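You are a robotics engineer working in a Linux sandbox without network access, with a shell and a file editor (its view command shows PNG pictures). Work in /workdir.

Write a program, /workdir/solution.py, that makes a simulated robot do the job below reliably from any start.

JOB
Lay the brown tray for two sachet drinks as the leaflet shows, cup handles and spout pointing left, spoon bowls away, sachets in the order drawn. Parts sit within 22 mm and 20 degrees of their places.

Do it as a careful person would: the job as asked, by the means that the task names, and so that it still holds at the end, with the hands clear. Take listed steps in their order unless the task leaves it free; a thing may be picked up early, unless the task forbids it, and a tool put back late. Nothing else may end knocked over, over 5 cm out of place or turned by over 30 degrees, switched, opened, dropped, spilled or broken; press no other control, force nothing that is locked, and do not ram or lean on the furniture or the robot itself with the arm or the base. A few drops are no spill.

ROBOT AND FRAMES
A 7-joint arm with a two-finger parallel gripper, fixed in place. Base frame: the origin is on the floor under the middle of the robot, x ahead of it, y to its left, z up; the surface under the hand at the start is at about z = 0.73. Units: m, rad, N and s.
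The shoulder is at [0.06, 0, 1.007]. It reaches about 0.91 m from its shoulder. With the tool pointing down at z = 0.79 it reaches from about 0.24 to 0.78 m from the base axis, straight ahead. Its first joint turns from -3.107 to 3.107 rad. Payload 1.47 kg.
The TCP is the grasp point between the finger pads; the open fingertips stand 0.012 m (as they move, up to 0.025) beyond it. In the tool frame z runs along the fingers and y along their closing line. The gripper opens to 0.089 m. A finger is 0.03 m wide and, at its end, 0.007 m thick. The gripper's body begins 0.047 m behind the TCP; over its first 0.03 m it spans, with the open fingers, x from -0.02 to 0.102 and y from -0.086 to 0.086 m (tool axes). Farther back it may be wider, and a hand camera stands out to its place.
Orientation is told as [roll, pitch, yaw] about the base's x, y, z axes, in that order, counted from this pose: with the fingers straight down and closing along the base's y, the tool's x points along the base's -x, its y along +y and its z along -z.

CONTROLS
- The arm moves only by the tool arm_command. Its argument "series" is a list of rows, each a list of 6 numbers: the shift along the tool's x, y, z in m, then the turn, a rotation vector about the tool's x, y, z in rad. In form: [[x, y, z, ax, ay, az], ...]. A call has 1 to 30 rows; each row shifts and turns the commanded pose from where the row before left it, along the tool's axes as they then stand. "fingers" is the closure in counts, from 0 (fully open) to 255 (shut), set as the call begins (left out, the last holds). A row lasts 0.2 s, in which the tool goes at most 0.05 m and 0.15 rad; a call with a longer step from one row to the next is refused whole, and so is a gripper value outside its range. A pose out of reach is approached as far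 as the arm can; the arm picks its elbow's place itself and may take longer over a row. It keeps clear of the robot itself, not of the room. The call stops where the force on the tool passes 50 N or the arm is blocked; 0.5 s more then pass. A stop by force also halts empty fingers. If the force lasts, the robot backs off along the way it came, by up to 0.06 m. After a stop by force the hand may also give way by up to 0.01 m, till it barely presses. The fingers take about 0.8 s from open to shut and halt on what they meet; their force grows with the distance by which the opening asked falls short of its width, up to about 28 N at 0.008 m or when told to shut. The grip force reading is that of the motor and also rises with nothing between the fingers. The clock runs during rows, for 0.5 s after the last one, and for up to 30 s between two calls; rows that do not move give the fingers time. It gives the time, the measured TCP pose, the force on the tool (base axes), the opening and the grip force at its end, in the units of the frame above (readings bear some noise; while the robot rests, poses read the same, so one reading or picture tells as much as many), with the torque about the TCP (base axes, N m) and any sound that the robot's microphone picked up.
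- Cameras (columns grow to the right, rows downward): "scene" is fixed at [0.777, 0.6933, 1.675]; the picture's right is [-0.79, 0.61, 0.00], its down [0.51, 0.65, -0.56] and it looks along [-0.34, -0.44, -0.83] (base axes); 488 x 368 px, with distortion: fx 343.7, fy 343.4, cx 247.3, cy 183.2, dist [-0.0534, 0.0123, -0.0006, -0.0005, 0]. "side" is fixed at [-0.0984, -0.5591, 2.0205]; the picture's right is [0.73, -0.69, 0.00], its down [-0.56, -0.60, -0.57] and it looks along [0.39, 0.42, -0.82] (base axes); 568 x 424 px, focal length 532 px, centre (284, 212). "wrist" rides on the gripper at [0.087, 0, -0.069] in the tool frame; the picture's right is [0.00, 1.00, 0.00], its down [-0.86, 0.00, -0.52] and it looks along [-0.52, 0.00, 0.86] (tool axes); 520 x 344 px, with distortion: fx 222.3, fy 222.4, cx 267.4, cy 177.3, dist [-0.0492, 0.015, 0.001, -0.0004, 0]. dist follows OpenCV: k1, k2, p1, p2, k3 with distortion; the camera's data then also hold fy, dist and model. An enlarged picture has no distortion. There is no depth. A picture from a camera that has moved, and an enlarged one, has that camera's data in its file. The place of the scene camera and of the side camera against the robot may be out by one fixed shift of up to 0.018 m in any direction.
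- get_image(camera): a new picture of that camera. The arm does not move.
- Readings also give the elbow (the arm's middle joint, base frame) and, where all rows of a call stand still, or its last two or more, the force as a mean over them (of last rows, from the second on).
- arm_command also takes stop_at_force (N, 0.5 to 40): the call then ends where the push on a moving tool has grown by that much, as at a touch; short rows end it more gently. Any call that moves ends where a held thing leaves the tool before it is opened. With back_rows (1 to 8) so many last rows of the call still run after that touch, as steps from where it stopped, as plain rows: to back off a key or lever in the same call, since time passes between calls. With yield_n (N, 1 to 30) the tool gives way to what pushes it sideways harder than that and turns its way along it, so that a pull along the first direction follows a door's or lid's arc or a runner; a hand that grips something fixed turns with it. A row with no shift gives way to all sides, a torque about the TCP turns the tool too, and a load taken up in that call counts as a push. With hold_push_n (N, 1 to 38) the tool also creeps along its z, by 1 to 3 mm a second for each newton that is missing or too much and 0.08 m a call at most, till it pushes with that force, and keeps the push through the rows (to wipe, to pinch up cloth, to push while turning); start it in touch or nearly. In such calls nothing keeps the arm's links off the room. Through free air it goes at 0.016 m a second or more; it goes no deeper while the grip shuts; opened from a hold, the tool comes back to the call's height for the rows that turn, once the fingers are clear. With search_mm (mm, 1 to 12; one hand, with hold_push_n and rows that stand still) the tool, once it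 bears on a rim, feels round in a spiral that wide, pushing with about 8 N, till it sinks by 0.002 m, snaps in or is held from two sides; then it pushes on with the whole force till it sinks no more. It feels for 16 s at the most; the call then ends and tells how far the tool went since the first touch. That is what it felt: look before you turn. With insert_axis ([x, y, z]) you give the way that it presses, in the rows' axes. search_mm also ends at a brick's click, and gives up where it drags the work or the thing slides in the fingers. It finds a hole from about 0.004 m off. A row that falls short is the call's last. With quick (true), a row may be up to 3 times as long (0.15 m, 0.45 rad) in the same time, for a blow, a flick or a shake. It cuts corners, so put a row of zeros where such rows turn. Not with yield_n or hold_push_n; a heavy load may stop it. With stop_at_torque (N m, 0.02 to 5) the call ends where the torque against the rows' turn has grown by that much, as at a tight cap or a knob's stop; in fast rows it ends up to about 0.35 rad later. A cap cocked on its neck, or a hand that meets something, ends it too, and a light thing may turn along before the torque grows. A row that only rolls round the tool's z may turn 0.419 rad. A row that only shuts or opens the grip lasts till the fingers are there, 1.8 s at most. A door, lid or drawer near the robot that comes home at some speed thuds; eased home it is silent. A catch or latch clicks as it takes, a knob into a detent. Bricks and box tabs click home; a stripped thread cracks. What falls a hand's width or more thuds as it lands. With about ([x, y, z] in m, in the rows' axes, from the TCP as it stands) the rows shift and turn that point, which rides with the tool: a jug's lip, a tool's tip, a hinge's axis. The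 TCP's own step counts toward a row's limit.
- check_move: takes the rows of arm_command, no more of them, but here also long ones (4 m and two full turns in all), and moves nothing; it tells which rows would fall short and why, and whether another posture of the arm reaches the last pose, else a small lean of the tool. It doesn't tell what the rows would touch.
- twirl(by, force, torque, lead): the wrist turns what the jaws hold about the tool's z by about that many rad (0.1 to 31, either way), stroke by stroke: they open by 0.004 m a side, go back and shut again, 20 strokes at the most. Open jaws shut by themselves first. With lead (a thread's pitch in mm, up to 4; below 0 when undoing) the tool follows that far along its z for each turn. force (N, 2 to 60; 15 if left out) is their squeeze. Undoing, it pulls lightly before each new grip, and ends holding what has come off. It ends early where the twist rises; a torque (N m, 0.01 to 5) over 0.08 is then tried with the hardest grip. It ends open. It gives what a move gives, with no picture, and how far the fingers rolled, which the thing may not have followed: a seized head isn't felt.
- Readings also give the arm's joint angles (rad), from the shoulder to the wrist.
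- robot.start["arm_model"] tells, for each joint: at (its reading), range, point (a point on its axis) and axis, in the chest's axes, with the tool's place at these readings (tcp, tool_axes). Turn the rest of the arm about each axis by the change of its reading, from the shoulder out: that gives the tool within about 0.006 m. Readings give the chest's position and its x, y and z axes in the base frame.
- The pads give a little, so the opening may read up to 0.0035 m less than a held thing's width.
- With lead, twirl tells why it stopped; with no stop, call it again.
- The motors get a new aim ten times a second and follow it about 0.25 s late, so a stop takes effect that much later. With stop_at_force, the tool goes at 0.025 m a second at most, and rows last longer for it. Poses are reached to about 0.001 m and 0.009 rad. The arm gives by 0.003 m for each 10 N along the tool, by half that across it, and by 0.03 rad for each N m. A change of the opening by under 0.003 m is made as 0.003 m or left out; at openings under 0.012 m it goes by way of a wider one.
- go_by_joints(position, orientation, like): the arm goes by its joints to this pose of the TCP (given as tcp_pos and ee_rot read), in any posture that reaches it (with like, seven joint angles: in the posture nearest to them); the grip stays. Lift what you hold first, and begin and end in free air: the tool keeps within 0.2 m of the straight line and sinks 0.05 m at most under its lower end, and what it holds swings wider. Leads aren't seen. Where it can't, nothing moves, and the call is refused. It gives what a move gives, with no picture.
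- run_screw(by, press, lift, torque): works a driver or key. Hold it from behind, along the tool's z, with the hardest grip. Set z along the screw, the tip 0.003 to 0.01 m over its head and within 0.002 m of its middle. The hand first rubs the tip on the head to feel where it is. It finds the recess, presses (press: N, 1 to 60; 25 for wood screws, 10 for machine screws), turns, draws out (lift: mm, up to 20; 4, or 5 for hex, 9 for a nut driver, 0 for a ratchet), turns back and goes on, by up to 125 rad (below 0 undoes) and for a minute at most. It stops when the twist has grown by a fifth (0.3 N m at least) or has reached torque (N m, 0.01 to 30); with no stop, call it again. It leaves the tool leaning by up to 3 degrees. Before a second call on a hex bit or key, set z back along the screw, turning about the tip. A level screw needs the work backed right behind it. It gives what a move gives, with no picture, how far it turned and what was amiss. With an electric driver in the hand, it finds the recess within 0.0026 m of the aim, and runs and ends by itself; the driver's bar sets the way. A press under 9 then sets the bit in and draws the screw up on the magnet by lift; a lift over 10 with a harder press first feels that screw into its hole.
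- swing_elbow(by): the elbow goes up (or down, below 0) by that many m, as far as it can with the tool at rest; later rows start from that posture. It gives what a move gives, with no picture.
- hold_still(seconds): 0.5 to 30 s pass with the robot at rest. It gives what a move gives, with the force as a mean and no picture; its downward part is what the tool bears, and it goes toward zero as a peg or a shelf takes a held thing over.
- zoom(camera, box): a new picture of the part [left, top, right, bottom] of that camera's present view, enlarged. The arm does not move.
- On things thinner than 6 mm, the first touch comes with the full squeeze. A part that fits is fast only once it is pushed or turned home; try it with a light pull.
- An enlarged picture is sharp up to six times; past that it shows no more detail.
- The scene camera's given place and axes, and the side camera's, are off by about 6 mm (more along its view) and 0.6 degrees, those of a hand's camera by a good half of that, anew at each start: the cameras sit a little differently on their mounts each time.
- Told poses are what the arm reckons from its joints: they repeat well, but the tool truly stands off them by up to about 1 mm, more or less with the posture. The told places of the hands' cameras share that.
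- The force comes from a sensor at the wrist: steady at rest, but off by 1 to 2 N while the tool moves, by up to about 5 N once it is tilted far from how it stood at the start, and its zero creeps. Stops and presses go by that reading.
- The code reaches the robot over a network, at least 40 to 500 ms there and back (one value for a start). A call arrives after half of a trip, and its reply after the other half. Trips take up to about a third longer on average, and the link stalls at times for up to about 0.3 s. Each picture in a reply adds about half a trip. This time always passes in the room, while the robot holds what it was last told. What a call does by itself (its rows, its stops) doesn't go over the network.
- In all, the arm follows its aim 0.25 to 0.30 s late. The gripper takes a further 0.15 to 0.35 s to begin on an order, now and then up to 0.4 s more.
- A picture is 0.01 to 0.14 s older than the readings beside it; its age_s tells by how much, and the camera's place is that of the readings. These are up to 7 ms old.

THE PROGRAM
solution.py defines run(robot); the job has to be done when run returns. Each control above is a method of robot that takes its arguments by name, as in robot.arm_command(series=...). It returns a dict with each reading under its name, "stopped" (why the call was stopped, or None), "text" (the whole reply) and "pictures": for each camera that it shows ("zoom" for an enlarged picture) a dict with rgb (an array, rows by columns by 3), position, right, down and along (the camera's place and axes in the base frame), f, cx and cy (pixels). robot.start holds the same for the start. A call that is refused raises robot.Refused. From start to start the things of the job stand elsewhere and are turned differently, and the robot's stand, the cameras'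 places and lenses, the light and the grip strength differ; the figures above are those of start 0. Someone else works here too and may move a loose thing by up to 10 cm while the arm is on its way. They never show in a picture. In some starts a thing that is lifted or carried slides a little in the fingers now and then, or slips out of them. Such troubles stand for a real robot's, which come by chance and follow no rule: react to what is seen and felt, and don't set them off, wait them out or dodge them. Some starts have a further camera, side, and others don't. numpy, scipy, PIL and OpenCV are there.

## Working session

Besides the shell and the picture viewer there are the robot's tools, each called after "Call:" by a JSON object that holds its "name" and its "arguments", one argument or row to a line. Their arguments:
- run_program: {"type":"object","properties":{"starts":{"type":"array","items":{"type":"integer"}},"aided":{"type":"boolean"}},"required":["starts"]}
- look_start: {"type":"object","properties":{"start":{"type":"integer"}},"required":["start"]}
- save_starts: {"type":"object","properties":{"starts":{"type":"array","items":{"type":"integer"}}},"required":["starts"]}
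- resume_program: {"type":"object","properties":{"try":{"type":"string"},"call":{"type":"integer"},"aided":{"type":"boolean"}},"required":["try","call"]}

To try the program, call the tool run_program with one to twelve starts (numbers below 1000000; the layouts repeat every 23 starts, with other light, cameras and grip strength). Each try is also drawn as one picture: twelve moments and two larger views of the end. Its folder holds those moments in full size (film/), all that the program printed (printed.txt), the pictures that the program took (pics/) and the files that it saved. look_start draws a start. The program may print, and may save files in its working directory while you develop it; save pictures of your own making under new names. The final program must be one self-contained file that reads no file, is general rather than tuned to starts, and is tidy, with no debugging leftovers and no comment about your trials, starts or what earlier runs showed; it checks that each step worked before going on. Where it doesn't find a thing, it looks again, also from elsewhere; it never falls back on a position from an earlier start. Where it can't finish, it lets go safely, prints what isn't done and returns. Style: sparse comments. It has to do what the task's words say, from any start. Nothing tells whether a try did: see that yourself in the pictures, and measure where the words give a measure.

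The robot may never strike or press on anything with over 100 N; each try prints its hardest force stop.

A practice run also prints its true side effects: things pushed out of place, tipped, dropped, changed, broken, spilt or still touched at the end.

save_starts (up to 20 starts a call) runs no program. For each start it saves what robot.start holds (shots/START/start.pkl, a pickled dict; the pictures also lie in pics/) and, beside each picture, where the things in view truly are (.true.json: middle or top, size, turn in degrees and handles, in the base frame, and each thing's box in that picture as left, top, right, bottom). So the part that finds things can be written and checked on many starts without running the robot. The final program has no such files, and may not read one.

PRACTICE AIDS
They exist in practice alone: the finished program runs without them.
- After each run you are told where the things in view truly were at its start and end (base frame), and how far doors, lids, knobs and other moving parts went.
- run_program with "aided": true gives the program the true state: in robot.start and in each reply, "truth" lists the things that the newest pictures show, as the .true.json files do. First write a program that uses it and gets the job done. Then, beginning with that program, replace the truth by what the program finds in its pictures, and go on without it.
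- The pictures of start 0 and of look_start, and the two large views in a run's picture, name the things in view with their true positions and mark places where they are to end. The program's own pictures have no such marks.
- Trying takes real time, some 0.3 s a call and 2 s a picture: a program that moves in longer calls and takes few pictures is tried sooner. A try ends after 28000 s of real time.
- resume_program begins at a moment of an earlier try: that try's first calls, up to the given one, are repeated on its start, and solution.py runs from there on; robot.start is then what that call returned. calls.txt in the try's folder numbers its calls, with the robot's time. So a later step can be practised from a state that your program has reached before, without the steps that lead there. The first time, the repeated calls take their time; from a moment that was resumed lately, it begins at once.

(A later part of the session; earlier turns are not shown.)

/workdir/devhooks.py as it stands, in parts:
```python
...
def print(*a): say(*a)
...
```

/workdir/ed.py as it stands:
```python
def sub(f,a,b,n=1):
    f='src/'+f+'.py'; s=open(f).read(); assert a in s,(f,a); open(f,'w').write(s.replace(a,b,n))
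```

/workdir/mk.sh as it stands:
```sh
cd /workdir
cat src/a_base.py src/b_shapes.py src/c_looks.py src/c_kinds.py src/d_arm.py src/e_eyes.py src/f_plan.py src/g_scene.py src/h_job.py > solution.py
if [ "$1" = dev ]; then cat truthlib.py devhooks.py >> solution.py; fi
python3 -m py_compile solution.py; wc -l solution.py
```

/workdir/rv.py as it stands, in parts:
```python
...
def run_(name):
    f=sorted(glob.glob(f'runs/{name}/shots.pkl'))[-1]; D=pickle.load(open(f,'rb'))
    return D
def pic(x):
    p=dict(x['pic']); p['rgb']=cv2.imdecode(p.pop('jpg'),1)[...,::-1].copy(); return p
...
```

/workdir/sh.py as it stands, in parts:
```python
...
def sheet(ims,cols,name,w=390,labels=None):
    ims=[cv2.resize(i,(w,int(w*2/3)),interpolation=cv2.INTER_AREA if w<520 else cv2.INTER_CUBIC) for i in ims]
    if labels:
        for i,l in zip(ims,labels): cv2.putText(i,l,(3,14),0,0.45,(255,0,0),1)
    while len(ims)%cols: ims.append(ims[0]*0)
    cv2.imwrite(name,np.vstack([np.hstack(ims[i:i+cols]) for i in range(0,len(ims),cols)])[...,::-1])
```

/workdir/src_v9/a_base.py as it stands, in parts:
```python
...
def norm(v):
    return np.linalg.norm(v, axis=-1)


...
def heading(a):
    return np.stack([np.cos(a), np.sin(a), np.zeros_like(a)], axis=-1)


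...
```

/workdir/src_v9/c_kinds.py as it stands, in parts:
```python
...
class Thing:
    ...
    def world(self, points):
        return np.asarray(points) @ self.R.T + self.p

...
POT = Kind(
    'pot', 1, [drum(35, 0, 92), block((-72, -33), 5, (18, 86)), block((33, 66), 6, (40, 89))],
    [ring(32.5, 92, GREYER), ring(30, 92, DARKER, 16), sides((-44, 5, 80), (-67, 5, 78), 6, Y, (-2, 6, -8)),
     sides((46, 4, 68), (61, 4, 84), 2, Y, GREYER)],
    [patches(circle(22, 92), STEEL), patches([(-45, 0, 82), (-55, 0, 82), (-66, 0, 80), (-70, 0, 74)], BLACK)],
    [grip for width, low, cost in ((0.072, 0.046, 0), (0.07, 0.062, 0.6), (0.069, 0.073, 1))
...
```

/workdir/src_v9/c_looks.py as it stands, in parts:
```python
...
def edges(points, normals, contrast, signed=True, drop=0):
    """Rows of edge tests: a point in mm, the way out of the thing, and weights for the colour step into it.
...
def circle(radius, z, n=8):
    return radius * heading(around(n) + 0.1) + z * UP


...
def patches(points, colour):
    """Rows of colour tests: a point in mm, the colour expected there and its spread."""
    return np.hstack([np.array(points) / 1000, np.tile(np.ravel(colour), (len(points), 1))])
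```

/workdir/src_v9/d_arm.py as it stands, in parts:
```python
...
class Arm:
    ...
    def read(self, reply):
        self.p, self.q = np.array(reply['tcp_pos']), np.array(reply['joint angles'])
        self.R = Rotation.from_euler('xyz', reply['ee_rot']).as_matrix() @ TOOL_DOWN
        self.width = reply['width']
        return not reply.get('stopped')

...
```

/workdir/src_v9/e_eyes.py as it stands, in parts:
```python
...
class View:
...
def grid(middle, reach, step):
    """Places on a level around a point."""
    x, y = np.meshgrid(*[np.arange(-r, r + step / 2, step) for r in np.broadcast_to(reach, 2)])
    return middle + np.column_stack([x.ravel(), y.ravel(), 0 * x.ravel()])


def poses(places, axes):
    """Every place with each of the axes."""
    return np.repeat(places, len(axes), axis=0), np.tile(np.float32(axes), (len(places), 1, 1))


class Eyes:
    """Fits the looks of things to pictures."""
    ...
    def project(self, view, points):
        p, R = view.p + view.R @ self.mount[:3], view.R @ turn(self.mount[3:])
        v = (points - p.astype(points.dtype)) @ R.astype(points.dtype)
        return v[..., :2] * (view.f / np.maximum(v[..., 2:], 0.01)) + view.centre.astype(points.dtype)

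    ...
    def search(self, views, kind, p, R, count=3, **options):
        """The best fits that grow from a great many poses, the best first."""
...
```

Call:
{"name": "run_program", "arguments": {
  "starts": [824,827,832,833,823,826],
  "aided": true
}}

```text
start 824: the program ran to its end; ended at 221 s after 138 calls; force stops 0; side effects: none; picture: runs/069_start824/film.png
truly, at the start (base frame, m): serving tray middle [0.42, -0.16, 0.74], turned -90.0 degrees; saucer middle [0.305, 0.325, 0.739], turned 179.0 degrees; cup middle [0.479, 0.144, 0.76], turned -25.0 degrees; spoon middle [0.467, 0.264, 0.809], turned -157.0 degrees; saucer middle [0.277, -0.511, 0.739], turned -22.0 degrees; cup middle [0.479, -0.464, 0.76], turned 25.0 degrees; spoon middle [0.469, 0.285, 0.809], turned 140.0 degrees; sachet rack middle [0.465, -0.603, 0.746], turned -86.0 degrees; orange sachet middle [0.646, -0.475, 0.775], turned -90.0 degrees; lemon sachet middle [0.582, -0.475, 0.775], turned -90.0 degrees; berry sachet middle [0.614, -0.475, 0.775], turned -90.0 degrees; hot water pot middle [0.672, 0.234, 0.776], turned 138.0 degrees; pot lid middle [0.556, 0.402, 0.743], turned -84.0 degrees; sugar bowl middle [0.639, -0.557, 0.757], turned -88.0 degrees; sugar lid middle [0.294, -0.666, 0.743], turned -86.0 degrees; leaflet middle [0.746, -0.134, 0.863], turned -98.0 degrees
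truly, at the end (base frame, m): serving tray middle [0.42, -0.16, 0.74], turned -90.0 degrees; saucer middle [0.305, 0.325, 0.739], turned 179.0 degrees; cup middle [0.479, 0.144, 0.76], turned -25.0 degrees; spoon middle [0.467, 0.264, 0.809], turned -157.0 degrees; saucer middle [0.277, -0.511, 0.739], turned -22.0 degrees; cup middle [0.479, -0.464, 0.76], turned 25.0 degrees; spoon middle [0.469, 0.285, 0.809], turned 140.0 degrees; sachet rack middle [0.465, -0.603, 0.746], turned -86.0 degrees; orange sachet middle [0.646, -0.475, 0.775], turned -90.0 degrees; lemon sachet middle [0.582, -0.475, 0.775], turned -90.0 degrees; berry sachet middle [0.614, -0.475, 0.775], turned -90.0 degrees; hot water pot middle [0.511, -0.205, 0.781], turned -90.0 degrees; pot lid middle [0.556, 0.402, 0.743], turned -84.0 degrees; sugar bowl middle [0.639, -0.557, 0.757], turned -88.0 degrees; sugar lid middle [0.294, -0.666, 0.743], turned -86.0 degrees; leaflet middle [0.746, -0.134, 0.863], turned -98.0 degrees
truly, parts that move: light switch rocker turns from -7 (shut) to 7 (open) degrees: 7 at the start, 7 to 7 on the way, 7 at the end
  still[57] 0.22 [0.1 0.4 0. ] err [0.6 1.  0. ] yaw -0 truetilt 0 cost 0.00
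The tray is laid.
t 221 calls 138 pics 64 cpu 37 real 166

start 827: the program ran to its end; ended at 253 s after 151 calls; force stops 0; side effects: none; picture: runs/069_start827/film.png
truly, at the start (base frame, m): serving tray middle [0.42, -0.01, 0.74], turned -90.0 degrees; saucer middle [0.289, 0.337, 0.739], turned -70.0 degrees; cup middle [0.516, 0.301, 0.76], turned -34.0 degrees; spoon middle [0.466, 0.453, 0.809], turned -139.0 degrees; saucer middle [0.292, -0.332, 0.739], turned 176.0 degrees; cup middle [0.479, -0.314, 0.76], turned 25.0 degrees; spoon middle [0.462, 0.474, 0.809], turned 159.0 degrees; sachet rack middle [0.407, -0.487, 0.746], turned -76.0 degrees; orange sachet middle [0.646, -0.325, 0.775], turned -90.0 degrees; lemon sachet middle [0.582, -0.325, 0.775], turned -90.0 degrees; berry sachet middle [0.614, -0.325, 0.775], turned -90.0 degrees; hot water pot middle [0.679, 0.286, 0.776], turned -129.0 degrees; pot lid middle [0.303, 0.495, 0.743], turned -78.0 degrees; sugar bowl middle [0.619, -0.425, 0.757], turned -72.0 degrees; sugar lid middle [0.53, -0.475, 0.743], turned -167.0 degrees; leaflet middle [0.73, -0.062, 0.863], turned -91.0 degrees
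truly, at the end (base frame, m): serving tray middle [0.42, -0.01, 0.74], turned -90.0 degrees; saucer middle [0.289, 0.337, 0.739], turned -70.0 degrees; cup middle [0.516, 0.301, 0.76], turned -34.0 degrees; spoon middle [0.466, 0.453, 0.809], turned -139.0 degrees; saucer middle [0.292, -0.332, 0.739], turned 176.0 degrees; cup middle [0.479, -0.314, 0.76], turned 25.0 degrees; spoon middle [0.462, 0.474, 0.809], turned 159.0 degrees; sachet rack middle [0.407, -0.487, 0.746], turned -76.0 degrees; orange sachet middle [0.646, -0.325, 0.775], turned -90.0 degrees; lemon sachet middle [0.582, -0.325, 0.775], turned -90.0 degrees; berry sachet middle [0.614, -0.325, 0.775], turned -90.0 degrees; hot water pot middle [0.51, -0.058, 0.781], turned -91.0 degrees; pot lid middle [0.303, 0.495, 0.743], turned -78.0 degrees; sugar bowl middle [0.619, -0.425, 0.757], turned -72.0 degrees; sugar lid middle [0.53, -0.475, 0.743], turned -167.0 degrees; leaflet middle [0.73, -0.062, 0.863], turned -91.0 degrees
  still[57] 0.20 [-1.5 -0.8  0. ] err [-0.2  0.2  0. ] yaw -3 truetilt 0 cost 0.00
pot: it has been moved
The tray is laid.
t 253 calls 151 pics 68 cpu 39 real 176

start 832: the program ran to its end; ended at 218 s after 150 calls; force stops 0; side effects: none; picture: runs/069_start832/film.png
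truly, at the start (base frame, m): serving tray middle [0.455, -0.069, 0.74], turned -88.0 degrees; saucer middle [0.303, 0.314, 0.739], turned -101.0 degrees; cup middle [0.476, 0.242, 0.76], turned -18.0 degrees; spoon middle [0.48, 0.369, 0.809], turned -158.0 degrees; saucer middle [0.291, -0.44, 0.739], turned -101.0 degrees; cup middle [0.451, -0.395, 0.76], turned 77.0 degrees; spoon middle [0.482, 0.39, 0.809], turned 139.0 degrees; sachet rack middle [0.56, -0.532, 0.746], turned -171.0 degrees; orange sachet middle [0.646, -0.375, 0.775], turned -90.0 degrees; lemon sachet middle [0.582, -0.375, 0.775], turned -90.0 degrees; berry sachet middle [0.614, -0.375, 0.775], turned -90.0 degrees; hot water pot middle [0.65, 0.363, 0.776], turned 150.0 degrees; pot lid middle [0.284, 0.511, 0.743], turned 62.0 degrees; sugar bowl middle [0.665, -0.505, 0.757], turned -66.0 degrees; sugar lid middle [0.308, -0.593, 0.743], turned -54.0 degrees; spoon pot middle [0.495, 0.379, 0.78], turned -93.0 degrees
truly, at the end (base frame, m): serving tray middle [0.455, -0.069, 0.74], turned -88.0 degrees; saucer middle [0.303, 0.314, 0.739], turned -101.0 degrees; cup middle [0.476, 0.242, 0.76], turned -18.0 degrees; spoon middle [0.48, 0.369, 0.809], turned -158.0 degrees; saucer middle [0.291, -0.44, 0.739], turned -101.0 degrees; cup middle [0.451, -0.395, 0.76], turned 77.0 degrees; spoon middle [0.482, 0.39, 0.809], turned 139.0 degrees; sachet rack middle [0.56, -0.532, 0.746], turned -171.0 degrees; orange sachet middle [0.646, -0.375, 0.775], turned -90.0 degrees; lemon sachet middle [0.582, -0.375, 0.775], turned -90.0 degrees; berry sachet middle [0.614, -0.375, 0.775], turned -90.0 degrees; hot water pot middle [0.545, -0.111, 0.781], turned -89.0 degrees; pot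 lid middle [0.284, 0.511, 0.743], turned 62.0 degrees; sugar bowl middle [0.665, -0.505, 0.757], turned -66.0 degrees; sugar lid middle [0.308, -0.593, 0.743], turned -54.0 degrees; leaflet middle [0.746, -0.11, 0.863], turned -94.0 degrees
truly, parts that move: light switch rocker turns from -7 (shut) to 7 (open) degrees: 7 at the start, 7 to 7 on the way, 7 at the end
  still[57] 0.14 [ 1.5 -1.3  0. ] err [ 1.1 -0.4  0. ] yaw -1 truetilt 0 cost 0.00
pot: it has been moved
The tray is laid.
t 218 calls 150 pics 68 cpu 38 real 157

start 833: the program ran to its end; ended at 233 s after 151 calls; force stops 0; side effects: none; picture: runs/069_start833/film.png
truly, at the start (base frame, m): serving tray middle [0.47, -0.06, 0.74], turned -90.0 degrees; saucer middle [0.346, 0.3, 0.739], turned -95.0 degrees; cup middle [0.548, 0.249, 0.76], turned -20.0 degrees; spoon middle [0.507, 0.392, 0.809], turned -161.0 degrees; saucer middle [0.353, -0.399, 0.739], turned -96.0 degrees; cup middle [0.532, -0.372, 0.76], turned 29.0 degrees; spoon middle [0.511, 0.413, 0.809], turned 137.0 degrees; sachet rack middle [0.46, -0.547, 0.746], turned -104.0 degrees; orange sachet middle [0.696, -0.375, 0.775], turned -90.0 degrees; lemon sachet middle [0.632, -0.375, 0.775], turned -90.0 degrees; berry sachet middle [0.664, -0.375, 0.775], turned -90.0 degrees; hot water pot middle [0.714, 0.255, 0.776], turned -7.0 degrees; pot lid middle [0.642, 0.436, 0.744], turned -63.0 degrees; sugar bowl middle [0.741, -0.486, 0.757], turned -54.0 degrees; sugar lid middle [0.323, -0.573, 0.743], turned -18.0 degrees
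truly, at the end (base frame, m): serving tray middle [0.47, -0.06, 0.74], turned -90.0 degrees; saucer middle [0.346, 0.3, 0.739], turned -95.0 degrees; cup middle [0.548, 0.249, 0.76], turned -20.0 degrees; spoon middle [0.507, 0.392, 0.809], turned -161.0 degrees; saucer middle [0.353, -0.399, 0.739], turned -96.0 degrees; cup middle [0.532, -0.372, 0.76], turned 29.0 degrees; spoon middle [0.511, 0.413, 0.809], turned 137.0 degrees; sachet rack middle [0.46, -0.547, 0.746], turned -104.0 degrees; orange sachet middle [0.696, -0.375, 0.775], turned -90.0 degrees; lemon sachet middle [0.632, -0.375, 0.775], turned -90.0 degrees; berry sachet middle [0.664, -0.375, 0.775], turned -90.0 degrees; hot water pot middle [0.554, -0.105, 0.781], turned -91.0 degrees; pot lid middle [0.642, 0.436, 0.744], turned -63.0 degrees; sugar bowl middle [0.741, -0.486, 0.757], turned -54.0 degrees; sugar lid middle [0.323, -0.573, 0.743], turned -18.0 degrees; leaflet middle [0.763, -0.11, 0.863], turned -93.0 degrees
truly, parts that move: light switch rocker turns from -7 (shut) to 7 (open) degrees: 7 at the start, 7 to 7 on the way, 7 at the end
  still[57] 0.15 [0.1 1.2 0. ] err [1.1 1.6 0. ] yaw -2 truetilt 0 cost 0.00
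pot: it has been moved
The tray is laid.
t 233 calls 151 pics 68 cpu 38 real 160

start 823: the program ran to its end; ended at 222 s after 139 calls; force stops 0; side effects: none; picture: runs/069_start823/film.png
truly, at the start (base frame, m): serving tray middle [0.47, 0.09, 0.74], turned -90.0 degrees; saucer middle [0.379, 0.413, 0.739], turned -91.0 degrees; cup middle [0.557, 0.395, 0.76], turned -22.0 degrees; spoon middle [0.536, 0.55, 0.809], turned -150.0 degrees; saucer middle [0.349, -0.247, 0.739], turned -83.0 degrees; cup middle [0.529, -0.214, 0.76], turned 25.0 degrees; spoon middle [0.536, 0.571, 0.809], turned 147.0 degrees; sachet rack middle [0.519, -0.35, 0.746], turned -12.0 degrees; orange sachet middle [0.696, -0.225, 0.775], turned -90.0 degrees; lemon sachet middle [0.632, -0.225, 0.775], turned -90.0 degrees; berry sachet middle [0.664, -0.225, 0.775], turned -90.0 degrees; hot water pot middle [0.738, 0.464, 0.776], turned -160.0 degrees; pot lid middle [0.345, 0.57, 0.744], turned -93.0 degrees; sugar bowl middle [0.658, -0.346, 0.757], turned -78.0 degrees; sugar lid middle [0.375, -0.389, 0.743], turned -157.0 degrees
truly, at the end (base frame, m): serving tray middle [0.47, 0.09, 0.74], turned -90.0 degrees; saucer middle [0.379, 0.413, 0.739], turned -91.0 degrees; cup middle [0.557, 0.395, 0.76], turned -22.0 degrees; spoon middle [0.536, 0.55, 0.809], turned -150.0 degrees; saucer middle [0.349, -0.247, 0.739], turned -83.0 degrees; cup middle [0.529, -0.214, 0.76], turned 25.0 degrees; spoon middle [0.536, 0.571, 0.809], turned 147.0 degrees; sachet rack middle [0.519, -0.35, 0.746], turned -12.0 degrees; orange sachet middle [0.696, -0.225, 0.775], turned -90.0 degrees; lemon sachet middle [0.632, -0.225, 0.775],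 turned -90.0 degrees; berry sachet middle [0.664, -0.225, 0.775], turned -90.0 degrees; hot water pot middle [0.557, 0.045, 0.781], turned -89.0 degrees; pot lid middle [0.345, 0.57, 0.744], turned -93.0 degrees; sugar bowl middle [0.658, -0.346, 0.757], turned -78.0 degrees; sugar lid middle [0.375, -0.389, 0.743], turned -157.0 degrees; leaflet middle [0.736, 0.09, 0.863], turned -88.0 degrees
truly, parts that move: light switch rocker turns from -7 (shut) to 7 (open) degrees: 7 at the start, 7 to 7 on the way, 7 at the end
  still[57] 0.25 [ 0.9 -1.7  0. ] err [-0.3 -0.4  0. ] yaw -63 truetilt 0 cost 0.56
The tray is laid.
t 222 calls 139 pics 64 cpu 37 real 166

start 826: the program ran to its end; ended at 242 s after 138 calls; force stops 0; side effects: none; picture: runs/069_start826/film.png
truly, at the start (base frame, m): serving tray middle [0.47, -0.06, 0.74], turned -90.0 degrees; saucer middle [0.359, 0.271, 0.739], turned -94.0 degrees; cup middle [0.568, 0.248, 0.76], turned -21.0 degrees; spoon middle [0.529, 0.39, 0.809], turned -159.0 degrees; saucer middle [0.362, -0.444, 0.739], turned -93.0 degrees; cup middle [0.529, -0.364, 0.76], turned 25.0 degrees; spoon middle [0.532, 0.411, 0.809], turned 139.0 degrees; sachet rack middle [0.493, -0.581, 0.746], turned 88.0 degrees; orange sachet middle [0.696, -0.375, 0.775], turned -90.0 degrees; lemon sachet middle [0.632, -0.375, 0.775], turned -90.0 degrees; berry sachet middle [0.664, -0.375, 0.775], turned -90.0 degrees; hot water pot middle [0.783, 0.29, 0.776], turned -71.0 degrees; pot lid middle [0.392, 0.45, 0.743], turned -150.0 degrees; sugar bowl middle [0.578, -0.492, 0.757], turned 87.0 degrees; sugar lid middle [0.33, -0.581, 0.743], turned -112.0 degrees; spoon pot middle [0.544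, 0.399, 0.78], turned -93.0 degrees
truly, at the end (base frame, m): serving tray middle [0.47, -0.06, 0.74], turned -90.0 degrees; saucer middle [0.359, 0.271, 0.739], turned -94.0 degrees; cup middle [0.568, 0.248, 0.76], turned -21.0 degrees; spoon middle [0.529, 0.39, 0.809], turned -159.0 degrees; saucer middle [0.362, -0.444, 0.739], turned -93.0 degrees; cup middle [0.529, -0.364, 0.76], turned 25.0 degrees; spoon middle [0.532, 0.411, 0.809], turned 139.0 degrees; sachet rack middle [0.493, -0.581, 0.746], turned 88.0 degrees; orange sachet middle [0.696, -0.375, 0.775], turned -90.0 degrees; lemon sachet middle [0.632, -0.375, 0.775], turned -90.0 degrees; berry sachet middle [0.664, -0.375, 0.775], turned -90.0 degrees; hot water pot middle [0.56, -0.106, 0.781], turned -89.0 degrees; pot lid middle [0.392, 0.45, 0.743], turned -150.0 degrees; sugar bowl middle [0.578, -0.492, 0.757], turned 87.0 degrees; sugar lid middle [0.33, -0.581, 0.743], turned -112.0 degrees; leaflet middle [0.791, -0.054, 0.863], turned -92.0 degrees
truly, parts that move: light switch rocker turns from -7 (shut) to 7 (open) degrees: 7 at the start, 7 to 7 on the way, 7 at the end
  still[57] 0.23 [-0.1 -0.6  0. ] err [0.2 0.3 0. ] yaw 46 truetilt 0 cost 0.38
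The tray is laid.
t 241 calls 138 pics 64 cpu 37 real 161
```

```bash
cd /workdir; cat > tstill.py <<'EOF'
exec(open('rv.py').read())
ims=[]
for s in (824,827,832,833,823,826):
    D=run_(f'069_start{s}'); x=[x for x in D['shots'] if 'still' in x][0]; f=x['still']
    e=Eyes(); e.mount,e.table=f['mount'],f['table']; v=View(pic(x)); th=Thing(POT,f['p'],f['R'])
    im=pic(x)['rgb']; im=np.uint8(255*(im/max(1,np.percentile(im,99.5))).clip(0,1)**0.8)
    for u in e.project(v,th.world(POT.edges[:,:3])):
        if np.abs(u).max()<2000: cv2.circle(im,(int(round(u[0])),int(round(u[1]))),2,(0,255,0),-1)
    for u in e.project(v,th.world(POT.patches[:,:3])):
        if np.abs(u).max()<2000: cv2.circle(im,(int(round(u[0])),int(round(u[1]))),2,(255,0,0),-1)
    ims.append(im)
sheet(ims,3,'pics/m1.png',420)
EOF
OMP_NUM_THREADS=1 python3 tstill.py
```

```text
(no output)
```

View /workdir/pics/m1.png

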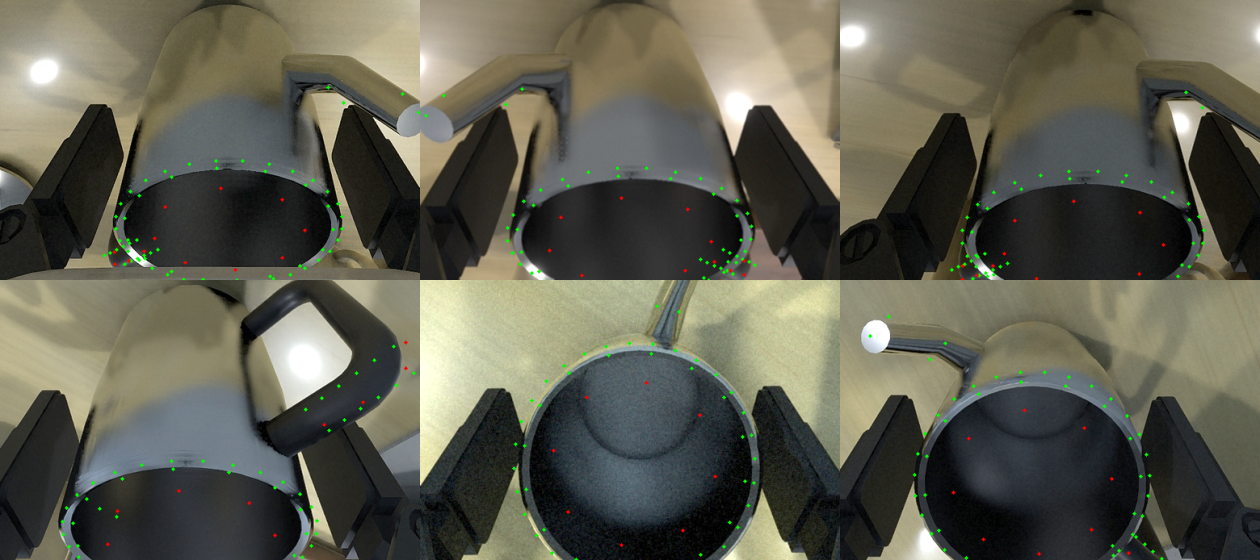

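```bash
cd /workdir; cat > tstill2.py <<'EOF'
exec(open('rv.py').read())
rng=np.random.default_rng(0); n=0; ok={0.08:0,0.1:0,0.2:0}
for s in (824,827,832,833,823,826):
    D=run_(f'069_start{s}'); x=[x for x in D['shots'] if 'still' in x][0]; f=x['still']
    e=Eyes(); e.mount,e.table=f['mount'],f['table']; v=View(pic(x))
    for k in range(60):
        p=f['p']+rng.uniform(0.008,0.1)*heading(rng.uniform(0,7))
        b=e.search([v],POT,*poses(grid(p,0.036,0.003),[f['R']]))[0]; n+=1
        for t in ok: ok[t]+=bool(b.score>t and norm(b.p-p)<0.005)
print(n,ok)
EOF
OMP_NUM_THREADS=1 python3 tstill2.py
```

```text
360 {0.08: 0, 0.1: 0, 0.2: 0}
```

```bash
cd /workdir; python3 - <<'EOF'
from ed import sub
sub('g_scene', "return best.score > 0.2 and norm(best.p - part.p) < 0.005", "return best.score > 0.1 and norm(best.p - part.p) < 0.005")
EOF
sh mk.sh; rm -rf src_v10; cp -r src src_v10; cp solution.py cand_v10.py; diff cand_v9.py solution.py
```

```text
1286 solution.py
1014c1014
<         return best.score > 0.2 and norm(best.p - part.p) < 0.005
---
>         return best.score > 0.1 and norm(best.p - part.p) < 0.005
```

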